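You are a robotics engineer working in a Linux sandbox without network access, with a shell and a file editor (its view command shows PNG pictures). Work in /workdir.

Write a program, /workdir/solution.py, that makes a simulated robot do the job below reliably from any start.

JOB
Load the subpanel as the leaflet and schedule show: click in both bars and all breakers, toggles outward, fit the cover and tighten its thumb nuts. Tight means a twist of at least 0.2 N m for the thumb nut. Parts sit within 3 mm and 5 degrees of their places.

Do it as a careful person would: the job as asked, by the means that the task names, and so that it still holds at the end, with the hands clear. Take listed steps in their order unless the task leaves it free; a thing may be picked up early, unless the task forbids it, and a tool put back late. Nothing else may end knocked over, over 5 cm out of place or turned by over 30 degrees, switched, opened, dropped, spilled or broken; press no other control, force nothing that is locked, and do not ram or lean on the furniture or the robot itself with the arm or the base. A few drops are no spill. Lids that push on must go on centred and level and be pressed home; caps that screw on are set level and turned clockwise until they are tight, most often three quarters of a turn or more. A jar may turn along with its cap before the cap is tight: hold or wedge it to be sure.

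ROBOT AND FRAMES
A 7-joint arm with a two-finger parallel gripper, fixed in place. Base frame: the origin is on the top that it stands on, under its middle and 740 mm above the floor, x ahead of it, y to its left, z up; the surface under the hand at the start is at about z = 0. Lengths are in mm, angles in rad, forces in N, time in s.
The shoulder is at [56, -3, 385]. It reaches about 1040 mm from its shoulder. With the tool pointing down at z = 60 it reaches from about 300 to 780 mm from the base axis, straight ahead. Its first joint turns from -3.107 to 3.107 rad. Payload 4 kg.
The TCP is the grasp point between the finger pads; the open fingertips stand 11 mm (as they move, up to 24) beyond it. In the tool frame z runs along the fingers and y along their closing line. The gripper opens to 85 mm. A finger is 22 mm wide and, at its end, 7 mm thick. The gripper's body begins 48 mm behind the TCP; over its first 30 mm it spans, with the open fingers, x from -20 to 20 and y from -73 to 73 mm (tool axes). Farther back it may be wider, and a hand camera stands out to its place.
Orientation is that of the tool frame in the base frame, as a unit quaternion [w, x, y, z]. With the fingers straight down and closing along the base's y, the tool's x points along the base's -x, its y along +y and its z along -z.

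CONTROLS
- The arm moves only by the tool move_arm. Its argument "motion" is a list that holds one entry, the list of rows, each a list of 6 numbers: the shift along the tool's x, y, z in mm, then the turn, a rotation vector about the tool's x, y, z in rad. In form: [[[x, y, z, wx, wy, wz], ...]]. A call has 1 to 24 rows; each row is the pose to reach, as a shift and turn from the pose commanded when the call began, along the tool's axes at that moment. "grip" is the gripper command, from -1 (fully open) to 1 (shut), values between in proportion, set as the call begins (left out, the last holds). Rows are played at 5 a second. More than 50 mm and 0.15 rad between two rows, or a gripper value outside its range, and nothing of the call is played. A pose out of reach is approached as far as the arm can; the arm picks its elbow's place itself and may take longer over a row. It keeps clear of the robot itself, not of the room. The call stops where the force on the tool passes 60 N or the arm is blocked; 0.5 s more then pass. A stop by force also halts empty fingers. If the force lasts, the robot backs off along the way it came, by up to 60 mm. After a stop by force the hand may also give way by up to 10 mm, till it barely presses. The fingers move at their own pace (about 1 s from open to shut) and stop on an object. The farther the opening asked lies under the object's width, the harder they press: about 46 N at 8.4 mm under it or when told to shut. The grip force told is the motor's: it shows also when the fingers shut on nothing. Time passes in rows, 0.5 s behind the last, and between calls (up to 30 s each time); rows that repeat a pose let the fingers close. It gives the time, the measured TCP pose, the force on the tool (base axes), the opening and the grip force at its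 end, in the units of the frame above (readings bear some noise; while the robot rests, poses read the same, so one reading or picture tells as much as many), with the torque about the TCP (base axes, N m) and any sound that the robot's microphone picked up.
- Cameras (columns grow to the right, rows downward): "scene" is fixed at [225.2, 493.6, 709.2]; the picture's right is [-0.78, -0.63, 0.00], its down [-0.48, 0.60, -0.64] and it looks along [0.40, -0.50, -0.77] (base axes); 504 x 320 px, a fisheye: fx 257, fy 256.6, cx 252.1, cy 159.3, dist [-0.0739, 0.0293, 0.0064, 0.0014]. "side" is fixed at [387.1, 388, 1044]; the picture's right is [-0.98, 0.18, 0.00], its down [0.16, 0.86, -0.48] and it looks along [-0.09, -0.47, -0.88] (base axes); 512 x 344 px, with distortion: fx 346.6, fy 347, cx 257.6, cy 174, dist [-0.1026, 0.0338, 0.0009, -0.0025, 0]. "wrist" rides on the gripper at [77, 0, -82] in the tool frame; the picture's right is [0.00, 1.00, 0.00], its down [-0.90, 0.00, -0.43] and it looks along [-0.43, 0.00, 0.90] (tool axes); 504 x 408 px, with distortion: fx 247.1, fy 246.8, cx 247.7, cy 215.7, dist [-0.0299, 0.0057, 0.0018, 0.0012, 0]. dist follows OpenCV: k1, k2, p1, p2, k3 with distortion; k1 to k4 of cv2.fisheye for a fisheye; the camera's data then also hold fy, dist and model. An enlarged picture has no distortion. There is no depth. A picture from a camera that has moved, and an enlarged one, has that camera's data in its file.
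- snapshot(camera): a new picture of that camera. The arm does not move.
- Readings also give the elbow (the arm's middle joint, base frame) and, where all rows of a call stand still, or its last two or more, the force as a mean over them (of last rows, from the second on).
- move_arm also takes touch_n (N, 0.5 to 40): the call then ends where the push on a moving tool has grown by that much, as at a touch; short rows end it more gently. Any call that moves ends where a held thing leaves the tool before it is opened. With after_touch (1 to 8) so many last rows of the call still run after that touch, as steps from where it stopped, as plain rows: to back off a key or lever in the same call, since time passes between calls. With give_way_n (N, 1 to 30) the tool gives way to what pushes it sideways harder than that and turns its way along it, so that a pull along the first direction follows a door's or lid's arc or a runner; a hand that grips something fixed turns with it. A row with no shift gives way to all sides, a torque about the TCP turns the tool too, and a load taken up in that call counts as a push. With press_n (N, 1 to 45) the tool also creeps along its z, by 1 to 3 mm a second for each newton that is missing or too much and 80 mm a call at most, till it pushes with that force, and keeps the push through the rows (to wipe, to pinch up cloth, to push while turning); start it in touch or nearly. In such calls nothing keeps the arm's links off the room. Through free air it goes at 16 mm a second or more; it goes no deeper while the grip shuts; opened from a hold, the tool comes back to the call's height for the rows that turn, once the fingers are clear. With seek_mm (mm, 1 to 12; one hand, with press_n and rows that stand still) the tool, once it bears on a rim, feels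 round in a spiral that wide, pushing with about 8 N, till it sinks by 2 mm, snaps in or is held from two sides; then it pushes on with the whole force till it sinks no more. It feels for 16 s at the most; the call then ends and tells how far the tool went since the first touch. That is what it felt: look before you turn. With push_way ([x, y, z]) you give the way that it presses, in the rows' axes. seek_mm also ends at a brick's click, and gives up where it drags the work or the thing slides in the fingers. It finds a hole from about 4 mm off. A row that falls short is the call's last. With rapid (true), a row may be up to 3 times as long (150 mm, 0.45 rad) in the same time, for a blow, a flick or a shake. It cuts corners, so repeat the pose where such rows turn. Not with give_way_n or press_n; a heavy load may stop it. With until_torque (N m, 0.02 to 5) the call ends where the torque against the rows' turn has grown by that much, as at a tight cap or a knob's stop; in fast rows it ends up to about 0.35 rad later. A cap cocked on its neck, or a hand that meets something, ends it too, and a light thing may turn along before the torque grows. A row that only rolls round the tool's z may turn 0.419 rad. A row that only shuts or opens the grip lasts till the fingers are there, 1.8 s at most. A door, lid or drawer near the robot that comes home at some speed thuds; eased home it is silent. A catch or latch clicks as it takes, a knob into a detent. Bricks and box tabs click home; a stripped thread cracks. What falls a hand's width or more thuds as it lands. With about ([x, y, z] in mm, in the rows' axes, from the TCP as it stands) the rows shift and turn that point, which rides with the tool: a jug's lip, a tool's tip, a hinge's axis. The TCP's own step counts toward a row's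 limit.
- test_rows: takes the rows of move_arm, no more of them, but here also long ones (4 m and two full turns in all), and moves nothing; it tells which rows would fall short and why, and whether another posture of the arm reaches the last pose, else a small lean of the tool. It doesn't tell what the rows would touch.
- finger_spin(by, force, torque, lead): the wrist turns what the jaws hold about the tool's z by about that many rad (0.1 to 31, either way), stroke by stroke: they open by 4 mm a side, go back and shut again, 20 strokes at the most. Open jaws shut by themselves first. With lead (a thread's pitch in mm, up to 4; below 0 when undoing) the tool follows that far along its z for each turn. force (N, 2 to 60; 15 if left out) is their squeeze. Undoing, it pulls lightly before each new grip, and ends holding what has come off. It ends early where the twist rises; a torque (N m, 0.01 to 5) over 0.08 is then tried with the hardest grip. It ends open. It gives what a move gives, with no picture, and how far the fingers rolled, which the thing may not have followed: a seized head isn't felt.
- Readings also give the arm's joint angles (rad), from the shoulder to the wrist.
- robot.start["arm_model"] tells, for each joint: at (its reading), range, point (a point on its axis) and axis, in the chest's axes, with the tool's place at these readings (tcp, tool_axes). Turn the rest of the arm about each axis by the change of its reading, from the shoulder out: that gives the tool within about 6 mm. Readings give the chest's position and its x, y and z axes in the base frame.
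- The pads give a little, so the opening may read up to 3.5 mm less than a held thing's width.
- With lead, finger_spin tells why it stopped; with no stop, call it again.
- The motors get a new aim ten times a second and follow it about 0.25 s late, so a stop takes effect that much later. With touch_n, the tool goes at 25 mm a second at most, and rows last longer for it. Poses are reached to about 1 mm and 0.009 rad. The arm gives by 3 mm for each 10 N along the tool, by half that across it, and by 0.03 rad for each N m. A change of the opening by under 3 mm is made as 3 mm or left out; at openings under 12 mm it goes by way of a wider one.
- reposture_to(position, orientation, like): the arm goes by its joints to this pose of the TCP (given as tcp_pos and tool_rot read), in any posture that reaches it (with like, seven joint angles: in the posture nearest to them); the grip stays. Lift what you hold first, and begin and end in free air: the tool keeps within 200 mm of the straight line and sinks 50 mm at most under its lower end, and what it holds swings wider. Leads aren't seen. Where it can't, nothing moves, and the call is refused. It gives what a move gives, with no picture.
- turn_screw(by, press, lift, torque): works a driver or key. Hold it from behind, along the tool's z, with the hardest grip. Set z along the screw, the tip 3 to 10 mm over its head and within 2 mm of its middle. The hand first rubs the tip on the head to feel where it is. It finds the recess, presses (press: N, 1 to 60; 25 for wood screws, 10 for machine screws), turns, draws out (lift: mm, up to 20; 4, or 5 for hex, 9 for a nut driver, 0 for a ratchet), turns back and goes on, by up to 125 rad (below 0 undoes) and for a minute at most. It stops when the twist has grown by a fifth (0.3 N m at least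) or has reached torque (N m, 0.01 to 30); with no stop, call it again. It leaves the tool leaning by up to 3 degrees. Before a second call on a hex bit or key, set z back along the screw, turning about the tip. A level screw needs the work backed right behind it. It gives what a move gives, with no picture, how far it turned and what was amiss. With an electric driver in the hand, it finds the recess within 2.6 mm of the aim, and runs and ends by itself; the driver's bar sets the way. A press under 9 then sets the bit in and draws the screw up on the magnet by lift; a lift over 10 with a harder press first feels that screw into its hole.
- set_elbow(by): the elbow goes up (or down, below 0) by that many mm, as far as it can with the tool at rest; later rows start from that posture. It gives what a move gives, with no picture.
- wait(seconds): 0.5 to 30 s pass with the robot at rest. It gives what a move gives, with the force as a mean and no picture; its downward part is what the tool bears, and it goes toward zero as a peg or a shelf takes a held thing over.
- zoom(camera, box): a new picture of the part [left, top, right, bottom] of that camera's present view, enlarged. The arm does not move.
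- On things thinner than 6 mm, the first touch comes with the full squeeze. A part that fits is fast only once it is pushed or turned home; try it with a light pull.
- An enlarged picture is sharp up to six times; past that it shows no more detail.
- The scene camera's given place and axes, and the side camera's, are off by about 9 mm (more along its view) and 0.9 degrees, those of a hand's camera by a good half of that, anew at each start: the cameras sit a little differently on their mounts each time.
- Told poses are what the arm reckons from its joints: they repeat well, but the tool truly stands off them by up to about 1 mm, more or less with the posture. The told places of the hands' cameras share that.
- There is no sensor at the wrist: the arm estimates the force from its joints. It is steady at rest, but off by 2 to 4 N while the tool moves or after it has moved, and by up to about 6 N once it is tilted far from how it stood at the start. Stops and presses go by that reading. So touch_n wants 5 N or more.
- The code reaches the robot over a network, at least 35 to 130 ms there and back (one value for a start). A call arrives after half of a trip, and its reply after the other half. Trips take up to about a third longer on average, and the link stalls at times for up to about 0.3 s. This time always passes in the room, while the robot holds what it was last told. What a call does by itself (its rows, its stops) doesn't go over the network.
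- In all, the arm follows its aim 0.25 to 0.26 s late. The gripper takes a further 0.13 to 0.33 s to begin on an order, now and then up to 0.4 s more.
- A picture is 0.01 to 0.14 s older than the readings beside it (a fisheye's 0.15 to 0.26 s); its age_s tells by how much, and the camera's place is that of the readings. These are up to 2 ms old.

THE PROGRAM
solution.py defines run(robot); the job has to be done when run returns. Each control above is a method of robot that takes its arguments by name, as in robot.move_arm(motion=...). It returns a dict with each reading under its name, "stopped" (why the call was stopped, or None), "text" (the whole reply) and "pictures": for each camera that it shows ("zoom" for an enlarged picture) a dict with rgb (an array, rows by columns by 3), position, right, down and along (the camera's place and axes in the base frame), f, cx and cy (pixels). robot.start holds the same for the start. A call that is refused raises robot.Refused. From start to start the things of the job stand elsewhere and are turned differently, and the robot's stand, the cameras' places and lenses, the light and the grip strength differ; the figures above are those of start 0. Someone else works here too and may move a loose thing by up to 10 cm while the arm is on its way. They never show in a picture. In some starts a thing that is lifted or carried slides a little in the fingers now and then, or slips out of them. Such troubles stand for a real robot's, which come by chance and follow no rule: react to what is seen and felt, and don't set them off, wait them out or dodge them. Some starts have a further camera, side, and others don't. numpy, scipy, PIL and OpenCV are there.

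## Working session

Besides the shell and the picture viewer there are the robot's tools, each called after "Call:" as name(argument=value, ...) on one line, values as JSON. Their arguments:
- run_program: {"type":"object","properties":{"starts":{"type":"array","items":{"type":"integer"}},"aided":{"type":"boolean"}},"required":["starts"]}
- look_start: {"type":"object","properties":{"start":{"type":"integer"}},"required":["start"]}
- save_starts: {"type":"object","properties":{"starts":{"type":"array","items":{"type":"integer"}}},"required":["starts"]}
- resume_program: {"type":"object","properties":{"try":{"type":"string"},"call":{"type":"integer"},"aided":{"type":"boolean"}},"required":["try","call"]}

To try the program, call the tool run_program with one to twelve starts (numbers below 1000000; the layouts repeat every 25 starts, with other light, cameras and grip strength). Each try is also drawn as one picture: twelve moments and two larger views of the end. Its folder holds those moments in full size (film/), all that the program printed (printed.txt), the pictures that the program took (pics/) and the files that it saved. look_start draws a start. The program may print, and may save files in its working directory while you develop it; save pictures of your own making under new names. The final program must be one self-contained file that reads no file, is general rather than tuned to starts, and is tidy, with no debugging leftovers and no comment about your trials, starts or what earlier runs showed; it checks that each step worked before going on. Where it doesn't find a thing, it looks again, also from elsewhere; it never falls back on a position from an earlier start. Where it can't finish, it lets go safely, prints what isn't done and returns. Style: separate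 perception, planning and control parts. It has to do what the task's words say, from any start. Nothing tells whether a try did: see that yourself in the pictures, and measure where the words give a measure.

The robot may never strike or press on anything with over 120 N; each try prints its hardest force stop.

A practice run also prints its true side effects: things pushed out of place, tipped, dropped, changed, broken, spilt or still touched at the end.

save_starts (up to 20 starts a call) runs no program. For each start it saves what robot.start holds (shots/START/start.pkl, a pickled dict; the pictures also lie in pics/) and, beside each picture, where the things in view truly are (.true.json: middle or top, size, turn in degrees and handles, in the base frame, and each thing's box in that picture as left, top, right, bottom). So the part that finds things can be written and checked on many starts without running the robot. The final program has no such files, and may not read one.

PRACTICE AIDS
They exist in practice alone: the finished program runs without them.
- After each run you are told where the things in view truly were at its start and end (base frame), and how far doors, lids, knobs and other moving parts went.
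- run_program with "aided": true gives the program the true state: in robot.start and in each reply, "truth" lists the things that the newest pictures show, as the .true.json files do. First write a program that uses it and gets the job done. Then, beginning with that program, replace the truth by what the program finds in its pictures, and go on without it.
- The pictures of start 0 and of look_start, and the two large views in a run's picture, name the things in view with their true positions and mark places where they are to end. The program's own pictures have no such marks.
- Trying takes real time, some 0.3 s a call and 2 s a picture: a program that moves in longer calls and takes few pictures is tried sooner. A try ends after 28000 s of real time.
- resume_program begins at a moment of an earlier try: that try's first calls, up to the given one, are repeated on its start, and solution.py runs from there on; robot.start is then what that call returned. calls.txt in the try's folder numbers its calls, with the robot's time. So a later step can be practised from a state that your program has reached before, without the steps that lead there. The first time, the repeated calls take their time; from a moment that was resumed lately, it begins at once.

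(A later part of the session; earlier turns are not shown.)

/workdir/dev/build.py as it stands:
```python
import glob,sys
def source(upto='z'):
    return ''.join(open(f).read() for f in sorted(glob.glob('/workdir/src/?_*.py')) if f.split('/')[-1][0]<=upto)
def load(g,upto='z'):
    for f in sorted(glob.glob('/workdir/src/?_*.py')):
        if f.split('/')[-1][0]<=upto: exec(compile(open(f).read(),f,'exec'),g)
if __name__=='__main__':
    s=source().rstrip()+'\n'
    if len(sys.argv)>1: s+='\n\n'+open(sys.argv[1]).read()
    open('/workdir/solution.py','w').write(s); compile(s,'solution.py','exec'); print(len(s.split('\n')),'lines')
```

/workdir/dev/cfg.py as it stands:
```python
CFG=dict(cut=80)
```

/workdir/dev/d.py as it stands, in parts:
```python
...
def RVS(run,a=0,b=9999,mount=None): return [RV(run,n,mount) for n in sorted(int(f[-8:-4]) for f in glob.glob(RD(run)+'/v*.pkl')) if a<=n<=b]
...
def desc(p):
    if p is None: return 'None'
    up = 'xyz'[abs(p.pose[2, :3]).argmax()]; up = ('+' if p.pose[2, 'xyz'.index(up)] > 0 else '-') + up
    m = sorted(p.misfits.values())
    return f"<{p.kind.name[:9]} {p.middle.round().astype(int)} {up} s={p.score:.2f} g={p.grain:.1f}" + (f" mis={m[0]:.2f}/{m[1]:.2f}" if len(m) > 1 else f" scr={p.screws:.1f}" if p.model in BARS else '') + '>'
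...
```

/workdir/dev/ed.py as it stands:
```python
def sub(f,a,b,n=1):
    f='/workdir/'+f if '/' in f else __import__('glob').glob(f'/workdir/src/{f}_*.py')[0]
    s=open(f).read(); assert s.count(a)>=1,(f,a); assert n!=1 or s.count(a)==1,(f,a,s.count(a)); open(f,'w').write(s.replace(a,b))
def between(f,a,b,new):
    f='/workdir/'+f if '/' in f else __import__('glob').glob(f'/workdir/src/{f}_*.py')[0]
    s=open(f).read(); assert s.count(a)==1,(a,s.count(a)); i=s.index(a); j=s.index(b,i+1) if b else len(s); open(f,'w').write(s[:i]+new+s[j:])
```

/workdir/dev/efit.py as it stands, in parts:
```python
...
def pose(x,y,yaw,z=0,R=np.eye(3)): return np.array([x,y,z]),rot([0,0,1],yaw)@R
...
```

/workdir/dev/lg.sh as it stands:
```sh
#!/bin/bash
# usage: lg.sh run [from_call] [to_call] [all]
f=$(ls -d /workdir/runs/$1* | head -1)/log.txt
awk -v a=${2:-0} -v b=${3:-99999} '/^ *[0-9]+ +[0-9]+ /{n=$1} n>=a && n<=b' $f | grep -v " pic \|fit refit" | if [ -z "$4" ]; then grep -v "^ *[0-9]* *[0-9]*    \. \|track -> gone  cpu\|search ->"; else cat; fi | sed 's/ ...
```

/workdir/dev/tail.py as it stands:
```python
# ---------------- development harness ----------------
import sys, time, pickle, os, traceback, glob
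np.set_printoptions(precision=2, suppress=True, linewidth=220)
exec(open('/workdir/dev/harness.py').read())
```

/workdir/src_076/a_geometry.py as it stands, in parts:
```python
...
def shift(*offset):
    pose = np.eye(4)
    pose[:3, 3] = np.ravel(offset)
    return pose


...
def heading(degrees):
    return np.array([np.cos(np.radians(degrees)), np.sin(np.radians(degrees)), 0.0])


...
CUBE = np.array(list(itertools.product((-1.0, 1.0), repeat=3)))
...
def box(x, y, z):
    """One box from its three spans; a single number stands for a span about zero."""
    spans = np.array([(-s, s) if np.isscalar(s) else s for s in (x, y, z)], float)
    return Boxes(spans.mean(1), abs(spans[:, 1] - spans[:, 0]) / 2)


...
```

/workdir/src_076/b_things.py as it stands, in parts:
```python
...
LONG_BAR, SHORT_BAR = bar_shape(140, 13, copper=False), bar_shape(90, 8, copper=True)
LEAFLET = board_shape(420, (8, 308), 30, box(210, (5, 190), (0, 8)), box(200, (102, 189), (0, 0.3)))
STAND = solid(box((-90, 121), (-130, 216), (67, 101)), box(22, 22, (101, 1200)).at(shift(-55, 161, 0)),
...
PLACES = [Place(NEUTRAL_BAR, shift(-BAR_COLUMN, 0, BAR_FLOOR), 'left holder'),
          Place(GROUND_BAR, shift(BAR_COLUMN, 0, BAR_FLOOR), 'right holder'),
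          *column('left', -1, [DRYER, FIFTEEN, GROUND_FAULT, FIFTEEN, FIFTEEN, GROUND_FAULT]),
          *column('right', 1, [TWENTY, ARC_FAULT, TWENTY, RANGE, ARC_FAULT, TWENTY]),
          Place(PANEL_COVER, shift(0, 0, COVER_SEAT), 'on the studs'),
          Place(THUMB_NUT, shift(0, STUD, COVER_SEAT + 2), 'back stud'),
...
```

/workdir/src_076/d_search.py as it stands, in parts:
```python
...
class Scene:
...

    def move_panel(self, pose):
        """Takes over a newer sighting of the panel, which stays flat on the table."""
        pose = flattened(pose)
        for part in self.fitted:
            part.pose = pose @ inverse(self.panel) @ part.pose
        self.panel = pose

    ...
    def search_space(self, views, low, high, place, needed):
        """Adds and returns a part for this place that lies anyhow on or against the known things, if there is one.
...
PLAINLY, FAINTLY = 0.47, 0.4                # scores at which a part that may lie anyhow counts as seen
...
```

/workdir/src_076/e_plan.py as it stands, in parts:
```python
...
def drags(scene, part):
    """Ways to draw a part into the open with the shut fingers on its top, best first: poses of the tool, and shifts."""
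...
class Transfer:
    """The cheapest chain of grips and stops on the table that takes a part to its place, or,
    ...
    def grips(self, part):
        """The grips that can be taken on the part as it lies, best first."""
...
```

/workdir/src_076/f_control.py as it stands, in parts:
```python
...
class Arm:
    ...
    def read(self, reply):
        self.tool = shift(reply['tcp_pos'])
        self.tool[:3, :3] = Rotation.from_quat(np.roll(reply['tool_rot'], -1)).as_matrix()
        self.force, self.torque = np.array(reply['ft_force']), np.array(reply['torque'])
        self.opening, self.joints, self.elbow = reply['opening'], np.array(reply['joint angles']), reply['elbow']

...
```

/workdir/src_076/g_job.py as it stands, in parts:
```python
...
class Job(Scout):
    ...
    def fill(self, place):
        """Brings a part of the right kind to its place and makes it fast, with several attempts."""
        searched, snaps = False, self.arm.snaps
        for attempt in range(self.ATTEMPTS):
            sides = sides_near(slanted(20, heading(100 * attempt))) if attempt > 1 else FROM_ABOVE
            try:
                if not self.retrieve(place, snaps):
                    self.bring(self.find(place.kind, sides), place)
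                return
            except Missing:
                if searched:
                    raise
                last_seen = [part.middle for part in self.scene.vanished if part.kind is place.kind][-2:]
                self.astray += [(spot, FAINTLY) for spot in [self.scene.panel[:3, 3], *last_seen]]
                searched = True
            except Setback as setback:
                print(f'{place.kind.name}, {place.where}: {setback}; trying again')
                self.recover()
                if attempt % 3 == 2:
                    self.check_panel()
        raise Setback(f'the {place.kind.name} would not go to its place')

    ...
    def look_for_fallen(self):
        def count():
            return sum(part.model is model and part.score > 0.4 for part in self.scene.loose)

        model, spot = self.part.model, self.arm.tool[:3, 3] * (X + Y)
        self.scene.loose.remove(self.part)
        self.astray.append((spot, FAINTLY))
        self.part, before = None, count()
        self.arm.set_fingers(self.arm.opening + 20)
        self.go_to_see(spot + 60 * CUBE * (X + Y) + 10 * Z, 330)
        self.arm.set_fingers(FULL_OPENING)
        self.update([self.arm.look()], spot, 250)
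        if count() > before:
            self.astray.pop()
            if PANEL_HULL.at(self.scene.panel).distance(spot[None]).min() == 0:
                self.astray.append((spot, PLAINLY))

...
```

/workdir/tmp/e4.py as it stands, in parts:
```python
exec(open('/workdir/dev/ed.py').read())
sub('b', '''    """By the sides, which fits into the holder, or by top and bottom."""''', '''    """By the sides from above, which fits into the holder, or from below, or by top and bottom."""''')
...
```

```bash
cd /workdir; cat src/e_plan.py | sed -n 150,433p
```

```text
    return None


def way_out(start, body, obstacles):
    """A route of small shifts that takes the hand from a tight spot into the open, if there is one."""
    def measure(cells):
        tools = np.array([shift(6 * np.array(cell)) @ start for cell in cells])
        posture = Posture(tools)
        return tools, np.minimum(body.gaps(tools, obstacles + TABLE), posture.forearm_gap(obstacles)), posture.room

    queue, seen = [(0.0, [(0, 0, 0)])], {(0, 0, 0)}
    while queue and len(seen) < 8000:
        path = heapq.heappop(queue)[1]
        cells = list({tuple(np.add(path[-1], step)) for step in itertools.product((-1, 0, 1), repeat=3)} - seen)
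        _, gaps, room = measure(cells + path[-1:])
        shortfalls = np.maximum(25 - gaps, 0) + 3 * np.maximum(3 - room, 0)
        if not shortfalls[-1]:
            return [measure(path)[:2]] if len(path) > 1 else None
        for k in np.flatnonzero((gaps[:-1] > min(gaps[-1] - 0.1, 3)) & (room[:-1] > min(room[-1] - 0.1, -1.5))):
            seen.add(cells[k])
            heapq.heappush(queue, (shortfalls[k] + len(path) / 2, path + [cells[k]]))
    return None


def camera_poses(target, toward_eye, distance):
    """Poses of the tool that show the target from that side, in the picture's part beyond the fingers."""
    ahead = frame(target + distance * toward_eye, X, -toward_eye)
    return np.array([ahead @ turn(Z, roll) @ turn(X, -8) @ inverse(CAMERA_ON_TOOL) for roll in range(0, 360, 20)])


def lookouts(targets, sides, distance, start, opening, obstacles, blockers=Boxes(), roll=None):
    """Poses of the tool for a picture of these points, best first; `sides` are (way to the eye, drawback)."""
    middle, options = targets.mean(0), []
    for toward_eye, drawback in sides:
        tools = camera_poses(middle, toward_eye, distance)
        posture = Posture(tools)
        cost = drawback + posture.strain() + 4 * blockers.hide(targets, middle + distance * toward_eye).mean()
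        cost += (travel(coordinates(start), np.array([coordinates(tool) for tool in tools])) / 800 if roll is None
                 else 3 * abs(posture.roll - roll))
        cost[np.minimum(hand(opening).gaps(tools, obstacles + TABLE), posture.forearm_gap(obstacles)) < 25] = np.inf
        options.append((cost.min(), tools[cost.argmin()]))
    return [tool for cost, tool in sorted(options, key=lambda option: option[0]) if np.isfinite(cost)]


def overlook(swing, distance=480):
    """A pose high over everything, from which the camera sees the worktop on that side."""
    return shift(SHOULDER * X + distance * heading(swing) + 400 * Z) @ turn(Z, swing) @ turn(Y, -12) @ DOWN


def slanted(degrees, toward):
    return np.cos(np.radians(degrees)) * Z + np.sin(np.radians(degrees)) * unit(toward)


def facing(normal):
    """Sides from which to look at a face."""
    return [(slanted(slant, heading(bearing(normal) + aside)), abs(slant - 50) / 40 + abs(aside) / 40)
            for slant in (30, 40, 50, 60) for aside in (-40, -20, 0, 20, 40)] if abs(normal[2]) < 0.5 else FROM_ABOVE


def sides_near(way):
    """Sides from which to look, the better the nearer they are to this one."""
    return [(way, 0.0)] + [(side, 5 * np.linalg.norm(side - way)) for side, _ in FROM_ABOVE]


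FROM_ABOVE = [(Z, 0.0)] + [(slanted(slant, heading(angle)), slant / 40)
                           for slant in (18, 36) for angle in range(0, 360, 45)]


# ======================================================================================
# Planning: grips, and setting a part down on the way to turn it over
# ======================================================================================

APPROACH = 35.0     # the hand comes to a grip, and leaves it, along the fingers over this distance


def by_size(grips, in_panel=False):
    """Each width and opening that occurs among some grips, and which of them have it."""
    sizes = np.array([(int(grip.width), grip.opening(in_panel)) for grip in grips])
    return [(*size, (sizes == size).all(1)) for size in np.unique(sizes, axis=0).tolist()]


def grip_costs(poses, grips, obstacles, in_panel=False, leeway=0.0, hover=20.0):
    """How awkward each grip is on the part at each pose; infinite where it can't be taken.
    A grip that is already taken gets some leeway, since it is never quite as planned."""
    poses = np.reshape(poses, (-1, 4, 4))
    if not len(poses):
        return np.zeros((0, len(grips)))
    tools = poses[:, None] @ np.array([grip.pose for grip in grips])
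    backed = tools @ shift(-APPROACH * Z)
    room = np.minimum(Posture(backed).room, Posture(shift(hover * Z) @ tools).room)
    costs = np.where(room > -0.5 - leeway / 1.5, Posture(tools).strain(1 - leeway), np.inf).reshape(len(poses), -1)
    costs += np.array([grip.drawback for grip in grips]) + (5 if in_panel else 1.2) * (1 + tools[..., 2, 2])
    costs[tools[..., 2, 2] > (-0.7 if in_panel else 0.05) + 0.02 * leeway] = np.inf
    obstacles = obstacles + TABLE
    for width, opening, mine in by_size(grips, in_panel):
        shut = fingers(width) + pinched(width) if in_panel else fingers(width)
        for body, where in ((shut, tools), (hand(opening), tools), (hand(opening), backed)):
            chosen = np.isfinite(costs) & mine
            if chosen.any():
                gaps = body.gaps(where[chosen], obstacles, 12)
                costs[chosen] += np.where(gaps > (1 if in_panel else 2) - leeway, (12 - gaps) / 30, np.inf)
    chosen = np.isfinite(costs)
    if chosen.any():
        costs[chosen] += np.where(Posture(tools[chosen]).forearm_gap(obstacles) > 15, 0, np.inf)
    return costs


def makeshift(grip, pose):
    """A grip as it is, less deep, or turned a little, and clear of the table: ways out of a tight spot."""
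    turns = [(X, 0)] + [(axis, side * angle) for axis, angles in ((X, (7, 14)), (Y, (5, 10)), (Z, (6, 12, 18, 24)))
                        for angle in angles for side in (-1, 1)]
    for (axis, angle), back in itertools.product(turns, (0, 5)):
        tool = grip.pose @ about((fingertip(grip.width) - 7) * Z, turn(axis, angle)) @ shift(-back * Z)
        skew = abs(angle) * (axis is not Y)
        variant = Grip(tool, grip.width, grip.drawback + skew / 15 + back / 10, False, 2 + skew / 2)
        rise = 1.5 - (fingers(variant.opening()) + fingers(int(grip.width))).at(pose @ tool).corners()[:, 2].min()
        if rise < 5.5:
            yield replace(variant, pose=shift(max(rise, 0) * pose[2, :3]) @ tool)


def nips(shape, pose):
    """Grips from above on any two opposite faces of a part's bulk, even if only by a corner."""
    body, grips = shape.body, []
    bulk = body[body.half.prod(1) > 0.15 * body.half.prod(1).max()]
    for (middle, half, axes), k in itertools.product(zip(bulk.middle, bulk.half, bulk.axes), range(3)):
        spans = [np.outer(np.linspace(-half[j], half[j], min(int(half[j] / 3) + 1, 13)), axes[:, j])
                 for j in (k - 1, k - 2)]
        for (sin, cos), a, b in itertools.product(map(sine_cosine, range(0, 360, 15)), *spans):
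            toward_hand, tip = sin * axes[:, k - 1] + cos * axes[:, k - 2], middle + a + b
            if pose[2, :3] @ toward_hand > 0.4 and half[k] < 39:
                lever = np.linalg.norm(tip + 10 * toward_hand - shape.middle)
                grips += pinches(axes[:, k], 2 * half[k], toward_hand, tip, 1 + lever / 20, False)
    return [replace(grip, play=2) for grip in grips]


def take_hold(grips, body):
    """Tells for each grip whether the open fingers pass a solid, and both pads then find it."""
    tools, sound = np.array([grip.pose for grip in grips]), np.zeros(len(grips), bool)
    for width, opening, mine in by_size(grips):
        pad = box(9, (width / 2 - 6, width / 2), (fingertip(width) - 30, fingertip(width) - 4))
        sound[mine] = ((fingers(opening).gaps(tools[mine], body) > 1) & (pad.gaps(tools[mine], body) < -1.5)
                       & (pad.at(turn(Z, 180)).gaps(tools[mine], body) < -1.5))
    return sound


def free_spots(scene, part, count=5):
    """Roomy spots on the table, within easy reach and not far out of the part's way."""
    grid = np.array([(x, y, 0) for x in range(-520, 521, 20) for y in range(-280, 341, 20)])
    spots = apply(scene.panel, grid)
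    room = scene.solids(without=part).distance(spots + 10 * Z).min(0)
    out = np.linalg.norm(spots[:, :2] - SHOULDER[:2], axis=1)
    detour = sum(np.linalg.norm(spots - point, axis=1) for point in (part.middle, scene.panel[:3, 3]))
    cost = detour / 400 + np.maximum(abs(out - 450) - 60, 0) / 50 + np.maximum(130 - room, 0) / 30
    cost[(room < 62) | (abs(np.arctan2(spots[:, 1], spots[:, 0] - SHOULDER[0])) > 2.1)] = np.inf
    chosen = []
    while len(chosen) < count and np.isfinite(cost.min()):
        chosen.append((spots[cost.argmin()], cost.min()))
        cost[np.linalg.norm(spots - chosen[-1][0], axis=1) < 90] = np.inf
    return chosen


def drop_offs(scene, part, held):
    """Poses of the tool, best first, from which a part can be lowered onto the table just as it is held."""
    reach = (fingers(int(held.width)) + part.model.shape.body.at(inverse(held.pose))).corners()[:, 2].max()
    tools = np.reshape([shift(spot + (reach + 25) * Z) @ turn(Z, yaw) @ DOWN
                        for spot, _ in free_spots(scene, part) for yaw in range(0, 360, 90)], (-1, 4, 4))
    return tools[np.argsort(Posture(tools).strain())] if len(tools) else tools


def ways_to_drag(part, obstacles):
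    """The shifts over the table that are open to a part, each with how poor a spot to grip it this leads to."""
    for way in map(heading, range(0, 360, 15)):
        room = part.body.gaps(np.array([shift(k * way) for k in range(0, 191, 10)]), obstacles, 80)
        for length in (30, 70, 130, 190):
            if room[:length // 10 + 1].min() > min(room[0], 2) - 1:
                grips = np.isfinite(grip_costs(shift(length * way) @ part.pose, part.model.grips, obstacles)).sum()
                yield length * way, abs(length - 70) / 120 - room[length // 10] / 40 - min(np.sqrt(grips), 3)
                if grips > 8:
                    break


def drags(scene, part):
    """Ways to draw a part into the open with the shut fingers on its top, best first: poses of the tool, and shifts."""
    obstacles, body, shut = scene.solids(without=part), part.body, hand(0)
    spots, normals = body[body.half.prod(1).argmax()].faces(0.7)
    turns = [turn(Z, swing) @ turn(Y, slant) @ turn(Z, roll) @ DOWN
             for slant in range(0, 61, 15) for swing in range(0, 360, 30) for roll in range(0, 360, 90)]
    tips = [shut[[0, 7]].at(pose).corners() for pose in turns]
    tips = [tip[tip[:, 2] < tip[:, 2].min() + 0.1].mean(0) for tip in tips]
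    tools = np.array([shift(spot - tip) @ pose
                      for spot in spots[normals[:, 2] > 0.7] for pose, tip in zip(turns, tips)])
    tools, options = tools[shut.gaps(tools, body) > -0.5], []
    for way, poorness in ways_to_drag(part, obstacles):
        lead = (tools[:, :3, 3] + fingertip(0) * tools[:, :3, 2] - part.middle) @ unit(way)     # pull, rather than push
        costs, shares = poorness + tools[:, 2, 2] - lead / 30, np.linspace(0, 1, int(np.linalg.norm(way) / 30) + 1)
        for poses in (tools @ shift(-APPROACH * Z), *(shift(share * way) @ tools for share in shares)):
            if (left := np.isfinite(costs)).any():
                posture = Posture(poses[left])
                clear = (shut.gaps(poses[left], obstacles, 5) > 3) & (posture.forearm_gap(obstacles) > 15)
                costs[left] += np.where(clear, posture.strain() / (len(shares) + 1), np.inf)
        options += [(costs[k], tools[k], way) for k in np.argsort(costs)[:2] if np.isfinite(costs[k])]
    return [option[1:] for option in sorted(options, key=lambda option: option[0])]


class Transfer:
    """The cheapest chain of grips and stops on the table that takes a part to its place, or,
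    with no place, just out of the way."""
    STOP = 2.0

    def __init__(self, scene, part, place):
        self.model, self.obstacles = part.model, scene.solids(without=part)
        self.goals = place.seats(scene.panel) if place else []
        stops = [(shift(spot) @ turn(Z, yaw) @ rest, cost / 3) for spot, cost in free_spots(scene, part)
                 for rest in part.model.rests(part.model.parked) for yaw in range(0, 360, 30)]
        stops = [(pose, cost) for pose, cost in stops if part.model.shape.body.gaps(pose, self.obstacles)[0] > 10]
        self.poses = np.array(self.goals + [pose for pose, _ in stops])
        self.costs = self.costs_at_targets(self.model.grips)
        toll = np.array([0.0] * len(self.goals) + [self.STOP + cost for _, cost in stops])
        self.remaining = np.where(toll > 0, np.inf, 0) if place else toll
        for _ in range(4):
            self.once_held = (self.costs + self.remaining[:, None]).min(0)
            if place:
                self.remaining = np.where(toll > 0, toll + (self.costs + self.once_held).min(1), 0)

    def costs_at_targets(self, grips, leeway=0.0):
        unfit = [0 if grip.firm else np.inf for grip in grips]
        return np.vstack([grip_costs(self.goals, grips, self.obstacles, True, leeway, self.model.hover) + unfit,
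                          grip_costs(self.poses[len(self.goals):], grips, self.obstacles, False, leeway)])

    def grips(self, part):
        """The grips that can be taken on the part as it lies, best first."""
        grips = list(self.model.grips)
        costs = grip_costs(part.pose, grips, self.obstacles)[0] + (np.inf if part.lodged else self.once_held)
        if np.isfinite(costs).sum() < 3:
            shape = self.model.shape
            others = [variant for grip in grips for variant in makeshift(grip, part.pose)] + nips(shape, part.pose)
            roomy, tight = (grip_costs(part.pose, others, self.obstacles, False, leeway)[0] for leeway in (0, 1.2))
            now = np.where(take_hold(others, shape.body), np.minimum(roomy, tight + 3), np.inf)
            best = np.argsort(now)[:400]
            others = [others[k] for k in best]
            later = (self.costs_at_targets(others, leeway=0.5) + self.remaining[:, None]).min(0, initial=np.inf)
            grips, costs = grips + others, np.r_[costs, now[best] + later + 2]
        return [grips[k] for k in np.argsort(costs) if np.isfinite(costs[k])]

    def targets(self, held):
        """Where to take the part, which is held like this, best first, and whether that is its place."""
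        costs = self.costs_at_targets([held], leeway=1.5)[:, 0] + self.remaining
        return [(self.poses[k], k < len(self.goals)) for k in np.argsort(costs) if np.isfinite(costs[k])]


def longest_stroke(nut, grip, obstacles):
    """The yaw of the grip on the nut from which it can be turned farthest clockwise, and how far."""
    yaws = np.arange(360, -360, -10)
    tools = np.array([nut @ turn(Z, yaw) @ grip.pose for yaw in yaws])
    posture, best, run = Posture(tools), (0, 0), 0
    free = (hand(grip.opening()).gaps(tools, obstacles) > 1.5) & (posture.forearm_gap(obstacles) > 15)
    free &= posture.room > 0
    for k in range(1, len(yaws)):
        run = run + 10 if free[k - 1] and free[k] else 0
        best = max(best, (run, yaws[k] + run))
    return best[::-1]


def plan_strokes(nut, obstacles):
    """The grip at which each stroke on a nut begins, and the stroke's length in degrees. That is a little
    short of a multiple of the nut's flats, so that the next stroke finds them square to the jaws."""
    grips = tilted_grips(25, 6, range(0, 41, 5), [0], lead=19)
    options = [(grip, *longest_stroke(nut, grip, obstacles)) for grip in grips]
    grip, yaw, length = max(options, key=lambda option: min(option[2], 270) / (1 + 2 * option[0].drawback))
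    if length < 40:
        raise Setback('there is no room to turn the nut')
    return Grip(turn(Z, yaw) @ grip.pose, grip.width), min((length + 5) // 45, 6) * 45 - 5


def centred(nut, grip, tool):
    """Where a nut stands, given that jaws shut on it are drawn to its middle along their closing line."""
    closing = unit(tool[:3, 1] * (X + Y))
    return shift(closing * (closing @ (tool @ inverse(grip.pose) - nut)[:3, 3])) @ nut


def stroke(nut, grip, start, end):
    """The poses that turn a nut from one clockwise angle to another and follow its thread."""
    angles = np.linspace(start, end, int(abs(end - start) / 8) + 2)
    return [nut @ shift(-angle / 360 * Z) @ turn(Z, -angle) @ grip.pose for angle in angles[1:]]
```

```bash
cd /workdir; python - <<'E'
exec(open('/workdir/dev/ed.py').read())
sub('b',"box(210, (5, 190), (0, 8))","box(210, (5, 190), (0, 4))")
E
cat > tmp/a.py <<'E'
import sys; sys.path.insert(0,'/workdir/dev')
from d import *
vs=RVS('077_start482',155,164)
sc=vs[-1].scene
spot=np.array([532,-148,0.]); reach=150
space = spot * (X + Y) + 40 * Z + CUBE * [reach, reach, 40]
t=time.time()
p=sc.search_space(vs,space.min(0),space.max(0),PLACES[1],FAINTLY)
print(desc(p),time.time()-t)
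if p:
    t=time.time(); tr=Transfer(sc,p,None); g=tr.grips(p); print(len(g),time.time()-t)
    for x in g[:5]: print((p.pose@x.pose)[:3,3],(p.pose@x.pose)[:3,2],x.width,x.play,x.firm)
    t=time.time(); print(len(drags(sc,p)),time.time()-t)
E
python tmp/a.py; grep -h -A8 -i '"name": "\(leaf\|sched\|card\|instr\)' shots/0/pics/*.true.json 2>/dev/null | head -40; python - <<'E'
import json,glob
for f in sorted(glob.glob('/workdir/shots/*/pics/*scene*.true.json'))[:1]:
    d=json.load(open(f)); print(f); print(str(d)[:2500])
E
```

```text
<ground ba [590 -55  13] +z s=0.65 g=1.2 scr=4.0> 21.382715225219727
19 4.030573606491089
[555.97 -87.96  33.38] [ 0.44  0.57 -0.7 ] 14 5.5 False
[555.97 -87.96  33.38] [ 0.44  0.57 -0.7 ] 14 5.5 False
[553.78 -90.81  36.86] [ 0.44  0.57 -0.7 ] 14 5.5 False
[553.78 -90.81  36.86] [ 0.44  0.57 -0.7 ] 14 5.5 False
[551.59 -89.08  36.03] [ 0.18  0.19 -0.96] 14.0 2 False
51 0.49712061882019043
/workdir/shots/0/pics/000_scene.true.json
{'time_s': 0.0, 'things': [{'name': 'subpanel', 'centre': [189.0, -269.0, 42.0], 'size': [290.0, 250.0, 84.0], 'yaw': -134.0, 'tilt': 0, 'foot_top_z': [0.0, 84.0], 'box': [339, 122, 420, 195]}, {'name': 'panel cover', 'centre': [-114.0, -476.0, 9.0], 'size': [290.0, 250.0, 18.0], 'yaw': -161.0, 'tilt': 0, 'foot_top_z': [0.0, 18.0], 'box': [417, 138, 473, 202]}, {'name': 'neutral bar', 'centre': [151.0, -709.0, 7.0], 'size': [14.0, 140.0, 18.0], 'yaw': -55.0, 'tilt': 90, 'foot_top_z': [0.0, 14.0], 'box': [398, 109, 421, 117]}, {'name': 'ground bar', 'centre': [150.0, -606.0, 9.0], 'size': [14.0, 90.0, 18.0], 'yaw': -62.0, 'tilt': 0, 'foot_top_z': [0.0, 18.0], 'box': [398, 119, 414, 126]}, {'name': 'dryer breaker', 'centre': [521.0, -146.0, 25.0], 'size': [76.0, 50.0, 68.0], 'yaw': -44.0, 'tilt': 90, 'foot_top_z':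 [0.0, 50.0], 'box': [285, 122, 306, 146]}, {'name': 'fifteen amp breaker', 'centre': [222.0, 45.0, 12.0], 'size': [76.0, 25.0, 68.0], 'yaw': -141.0, 'tilt': 90, 'foot_top_z': [0.0, 25.0], 'box': [328, 203, 355, 226]}, {'name': 'ground fault breaker', 'centre': [167.0, -35.0, 34.0], 'size': [76.0, 25.0, 68.0], 'yaw': -137.0, 'tilt': 0, 'foot_top_z': [0.0, 68.0], 'box': [354, 194, 380, 211]}, {'name': 'fifteen amp breaker', 'centre': [666.0, -42.0, 12.0], 'size': [76.0, 25.0, 68.0], 'yaw': -61.0, 'tilt': 90, 'foot_top_z': [0.0, 25.0], 'box': [239, 125, 257, 143]}, {'name': 'fifteen amp breaker', 'centre': [456.0, -41.0, 12.0], 'size': [76.0, 25.0, 68.0], 'yaw': 80.0, 'tilt': 90, 'foot_top_z': [0.0, 25.0], 'box': [286, 153, 310, 175]}, {'name': 'ground fault breaker', 'centre': [439.0, -201.0, 12.0], 'size': [76.0, 25.0, 68.0], 'yaw': -20.0, 'tilt': 90, 'foot_top_z': [0.0, 25.0], 'box': [309, 129, 330, 150]}, {'name': 'twenty amp breaker', 'centre': [518.0, 168.0, 12.0], 'size': [76.0, 25.0, 68.0], 'yaw': 100.0, 'tilt': 90, 'foot_top_z': [0.0, 25.0], 'box': [232, 181, 257, 207]}, {'name': 'arc fault breaker', 'centre': [592.0, 98.0, 12.0], 'size': [76.0, 25.0, 68.0], 'yaw': 166.0, 'tilt': 90, 'foot_top_z': [0.0, 25.0], 'box': [231, 154, 255, 177]}, {'name': 'twenty amp breaker', 'centre': [414.0, 47.0, 12.0], 'size': [76.0, 25.0, 68.0], 'yaw': -48.0, 'tilt': 90, 'foot_top_z': [0.0, 25.0], 'box': [280, 173, 303, 197]}, {'name': 'range breaker', 'centre': [551.0, 1.0, 25.0], 'size': [76.0, 50.0, 68.0], 'yaw': -46.0, 'tilt': 90, 'foot_top_z': [0.0, 50.0], 'box': [256, 140, 276, 166]}, {'name': 'arc fault breaker', 'centre': [217.0, 169.0, 12.0], 'size': 
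```

```bash
cd /workdir; python - <<'E'
exec(open('/workdir/dev/ed.py').read())
sub('g',"""        searched, snaps = False, self.arm.snaps
""","""        searches, snaps = 0, self.arm.snaps
""")
sub('g',"""                if searched:
                    raise
                last_seen = [part.middle for part in self.scene.vanished if part.kind is place.kind][-2:]
                self.astray += [(spot, FAINTLY) for spot in [self.scene.panel[:3, 3], *last_seen]]
                searched = True
""","""                if searches == 2:
                    raise
                self.astray += [(spot, FAINTLY) for spot in self.scene.hiding_places(place.kind, searches > 0)]
                searches += 1
""")
sub('g',"""        self.scene.loose.remove(self.part)
        self.astray.append((spot, FAINTLY))
""","""        self.scene.lose(self.part, spot)
        self.astray.append((spot, FAINTLY))
""")
sub('d',"""    def move_panel(self, pose):
""","""    def lose(self, part, spot):
        \"\"\"Notes that a part fell near this spot.\"\"\"
        part.pose = shift((spot - part.middle) * (X + Y)) @ part.pose
        self.loose.remove(part)
        self.vanished.append(part)

    def hiding_places(self, kind, farther):
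        \"\"\"Spots where a missing part may lie on or against something, the likeliest last.\"\"\"
        spots = [self.panel[:3, 3], *[part.middle for part in self.vanished if part.kind is kind][-2:]]
        return [spots[-1] + 160 * heading(angle) for angle in range(45, 360, 90)] if farther else spots

    def move_panel(self, pose):
""")
E
echo "CFG=dict(cut=80,resume=[('077_start482',1)],stop=2)" > dev/cfg.py; python dev/build.py dev/tail.py; grep -n "fill =====" runs/077_start482/log.txt; grep -n "vanished" dev/harness.py | head
```

```text
2528 lines
116:  75    205 fill ===== 0 neutral bar left holder
207: 131    340 fill ===== 1 ground bar right holder
80:    wrap(Scene, 'track', None, lambda s, r, v: 'gone ' + ' '.join(desc(p) for p in s.vanished[-2:]))
```

Call:
resume_program(try="077_start482", call=131)

```text
start 482: the program ran to its end; ended at 1181 s after 384 calls; force stops 0; side effects: none; picture: runs/078_start482/film.png
truly, at the start (base frame, mm): subpanel middle [309.0, 139.0, 42.0], turned -90.0 degrees; panel cover middle [261.0, -212.0, 9.0], turned -91.0 degrees; neutral bar middle [599.0, -153.0, 7.0], turned -171.0 degrees; ground bar middle [488.0, -13.0, 7.0], turned 13.0 degrees; dryer breaker middle [439.0, 345.0, 25.0], turned -91.0 degrees; fifteen amp breaker middle [298.0, 478.0, 12.0], turned -35.0 degrees; ground fault breaker middle [128.0, 271.0, 34.0], turned -80.0 degrees; fifteen amp breaker middle [60.0, 588.0, 12.0], turned 100.0 degrees; fifteen amp breaker middle [126.0, 401.0, 12.0], turned -123.0 degrees; ground fault breaker middle [503.0, 482.0, 12.0], turned 178.0 degrees; twenty amp breaker middle [271.0, 668.0, 12.0], turned -102.0 degrees; arc fault breaker middle [173.0, 538.0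, 12.0], turned 132.0 degrees; twenty amp breaker middle [394.0, 556.0, 12.0], turned -65.0 degrees; range breaker middle [443.0, 671.0, 25.0], turned 130.0 degrees; arc fault breaker middle [307.0, 341.0, 34.0], turned -98.0 degrees; twenty amp breaker middle [410.0, 462.0, 12.0], turned 113.0 degrees
truly, at the end (base frame, mm): subpanel middle [309.0, 140.0, 42.0], turned -90.0 degrees; panel cover middle [261.0, -212.0, 9.0], turned -91.0 degrees; neutral bar middle [309.0, 253.0, 47.0], turned -90.0 degrees; ground bar middle [310.0, 27.0, 47.0], turned -90.0 degrees; dryer breaker middle [439.0, 345.0, 25.0], turned -91.0 degrees; fifteen amp breaker middle [298.0, 478.0, 12.0], turned -35.0 degrees; ground fault breaker middle [128.0, 271.0, 34.0], turned -80.0 degrees; fifteen amp breaker middle [60.0, 588.0, 12.0], turned 100.0 degrees; fifteen amp breaker middle [126.0, 401.0, 12.0], turned -123.0 degrees; ground fault breaker middle [503.0, 482.0, 12.0], turned 178.0 degrees; twenty amp breaker middle [271.0, 668.0, 12.0], turned -102.0 degrees; arc fault breaker middle [173.0, 538.0, 12.0], turned 132.0 degrees; twenty amp breaker middle [394.0, 556.0, 12.0], turned -65.0 degrees; range breaker middle [443.0, 671.0, 25.0], turned 130.0 degrees; arc fault breaker middle [307.0, 341.0, 34.0], turned -98.0 degrees; twenty amp breaker middle [410.0, 462.0, 12.0], turned 113.0 degrees
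ground bar, right holder: it slipped out of the fingers; trying again
ground bar, right holder: it does not go in; trying again
Stopped: dev stop. Not done: dryer breaker (left column, place 1); 15 A breaker 
step 2 t=1181 real=629
```

```bash
cd /workdir; W=170 dev/lg.sh 078_start482 | grep -v "fit confirm" | head -70 | cut -c1-170
```

```text
 131 0 fill ===== 1 ground bar right holder
 131 0 inspect <ground ba [488 -12 7] -x s=0.59 g=1.4 scr=0.0>
 139 353 inspect -> <ground ba [487 -13 7] +x s=0.76 g=0.2 scr=1.3> cpu=5.0
 139 353 pick_up <ground ba [487 -13 7] +x s=0.76 g=0.2 scr=1.3>
 147 366 pick_up -> w=18 tilt=30 cpu=2.4
 150 373 SETBACK it slipped out of the fingers
 150 373 PRINT ground bar, right holder: it slipped out of the fingers; trying again
 150 373 recover 
 154 378 track -> gone <ground ba [ 533 -150 7] +x s=0.76 g=0.2 scr=1.3> cpu=0.0
 154 378 inspect <ground ba [ 559 -100 7] +x s=0.45 g=1.4 scr=0.0>
 157 388 track -> gone <ground ba [ 533 -150 7] +x s=0.76 g=0.2 scr=1.3> cpu=0.1
 159 397 track -> gone <ground ba [ 533 -150 7] +x s=0.76 g=0.2 scr=1.3> <ground ba [ 559 -100 7] +x s=0.45 g=1.4 scr=0.0> cpu=0.2
 159 397 inspect -> None cpu=6.8
 159 397 tour 
 198 462 track -> gone <ground ba [ 559 -100 7] +x s=0.45 g=1.4 scr=0.0> <range bre [ 610 -116 25] -y s=0.32 g=0.3 mis=0.55/1.09> cpu=1.4
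 198 462 tour 
 257 593 track -> gone <ground ba [ 559 -100 7] +x s=0.45 g=1.4 scr=0.0> <range bre [ 610 -116 25] -y s=0.32 g=0.3 mis=0.55/1.09> cpu=1.2
 257 593 tour 
 310 715 track -> gone <ground ba [ 559 -100 7] +x s=0.45 g=1.4 scr=0.0> <range bre [ 610 -116 25] -y s=0.32 g=0.3 mis=0.55/1.09> cpu=1.6
 310 715 SETBACK no ground bar is to be seen
 323 752 fit track_panel s=0.59 seen=1.17 [-0.7 2.6 -0. 0. 0. -0.6]
 323 752 pick_up <ground ba [590 -77 10] -x s=0.64 g=1.2 scr=0.0>
 331 790 pick_up -> w=18 tilt=24 cpu=3.9
 333 796 carry -> place=False tilt=20 cpu=0.1
 333 796 set_down 
 335 800 let_go snaps=1 pops=0
 347 815 fit track_panel s=0.55 seen=0.69 [ 1. -3.2 0. -0. 0. 1.1]
 358 851 fit track_panel s=0.60 seen=3.21 [ 0.1 1.3 0. 0. 0. -0.6]
 358 851 inspect <ground ba [ 550 -162 7] -x s=0.64 g=1.2 scr=0.0>
 361 875 track -> gone <ground ba [ 559 -100 7] +x s=0.45 g=1.4 scr=0.0> <range bre [ 610 -116 25] -y s=0.32 g=0.3 mis=0.55/1.09> cpu=0.1
 363 883 track -> gone <ground ba [ 559 -100 7] +x s=0.45 g=1.4 scr=0.0> <range bre [ 610 -116 25] -y s=0.32 g=0.3 mis=0.55/1.09> cpu=0.1
 363 883 inspect -> <ground ba [ 550 -160 7] -x s=0.68 g=0.2 scr=1.0> cpu=2.8
 363 883 pick_up <ground ba [ 550 -160 7] -x s=0.68 g=0.2 scr=1.0>
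 370 895 pick_up -> w=18 tilt=30 cpu=2.0
 375 905 in_hand s=0.85 seen=0.47 w=264 [-0.2 0.4 0.4 0. 0. -0. ] 
 375 905 carry -> place=False tilt=60 cpu=1.0
 375 905 set_down 
 377 910 let_go snaps=1 pops=0
 379 912 pick_up <ground ba [ 551 -161 45] -y s=0.68 g=0.2 scr=1.0>
 389 929 pick_up -> w=14 tilt=30 cpu=1.7
 393 936 in_hand s=0.96 seen=0.22 w=125 [-0.1 0.2 0.5 0. 0. -0. ] 
 393 936 carry -> place=False tilt=30 cpu=0.8
 393 936 set_down 
 395 941 let_go snaps=1 pops=0
 397 943 pick_up <ground ba [ 470 -101 45] -y s=0.68 g=0.2 scr=1.0>
 406 960 pick_up -> w=14 tilt=75 cpu=1.8
 410 968 in_hand s=0.54 seen=0.73 w=99 [ 0.3 0. -3.3 -0. 0. 0. ] 
 410 968 carry -> place=True tilt=15 cpu=0.7
 410 968 install 
 410 968 fit install s=0.56 seen=0.27 [ 0.3 0.2 -0.2 0. 0. 0. ]
 415 974 in_hand s=0.55 seen=0.73 w=116 [-0.1 -0. 0.2 -0. -0. -0. ] 
 421 995 SETBACK it does not go in
 421 995 PRINT ground bar, right holder: it does not go in; trying again
 421 995 recover 
 424 1002 in_hand s=0.45 seen=0.15 w=47 [ -0. -3.2 2.2 -48. -0.1 -0. ] SLID
 426 1004 in_hand s=0.45 seen=0.15 w=43 [ -0. -2.8 2.5 -47.5 -0. -0. ] SLID
 430 1016 in_hand s=0.68 seen=0.34 w=165 [ -0.2 -2.5 -0.4 -14.5 0. -0.1] SLID
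 432 1018 in_hand s=0.62 seen=0.37 w=159 [ -0.3 -3.7 0.2 -15.3 -0. 0. ] SLID
 434 1022 in_hand s=0.62 seen=0.36 w=118 [-0.1 -0.3 -0.1 -0. -0. 0.1] 
 434 1022 carry -> place=False tilt=12 cpu=3.5
 434 1022 set_down 
 436 1027 let_go snaps=1 pops=0
 438 1030 check_panel [309.5 138.3 0. -0. 0. -89.8]
 440 1034 fit track_panel s=0.29 seen=0.66 [12.4 12.8 0. 0. 0. -0.1]
 440 1034 fit track_panel s=0.29 seen=0.66 [12.4 -7.1 0. 0. 0. -0.1]
 440 1034 fit track_panel s=0.33 seen=0.66 [12.4 -0.8 0. 0. 0. -0.2]
 440 1034 fit track_panel s=0.29 seen=0.65 [12.5 3.7 0. 0. 0. -0.2]
 440 1034 fit track_panel s=0.27 seen=0.65 [ 12.5 -13.3 0. 0. 0. -0.1]
 440 1034 fit track_panel s=0.29 seen=0.66 [-7.6 12.8 -0. 0. 0. -0.1]
 440 1034 fit track_panel s=0.29 seen=0.66 [-7.6 -7.1 -0. 0. 0. -0.1]
```

```bash
cd /workdir; echo "CFG=dict(cut=80)" > dev/cfg.py; python dev/build.py dev/tail.py; rm -rf src_079; cp -r src src_079; df -h /workdir | tail -1
```

```text
2528 lines
/dev/vda        252G  9.5G   72G  12% /
```

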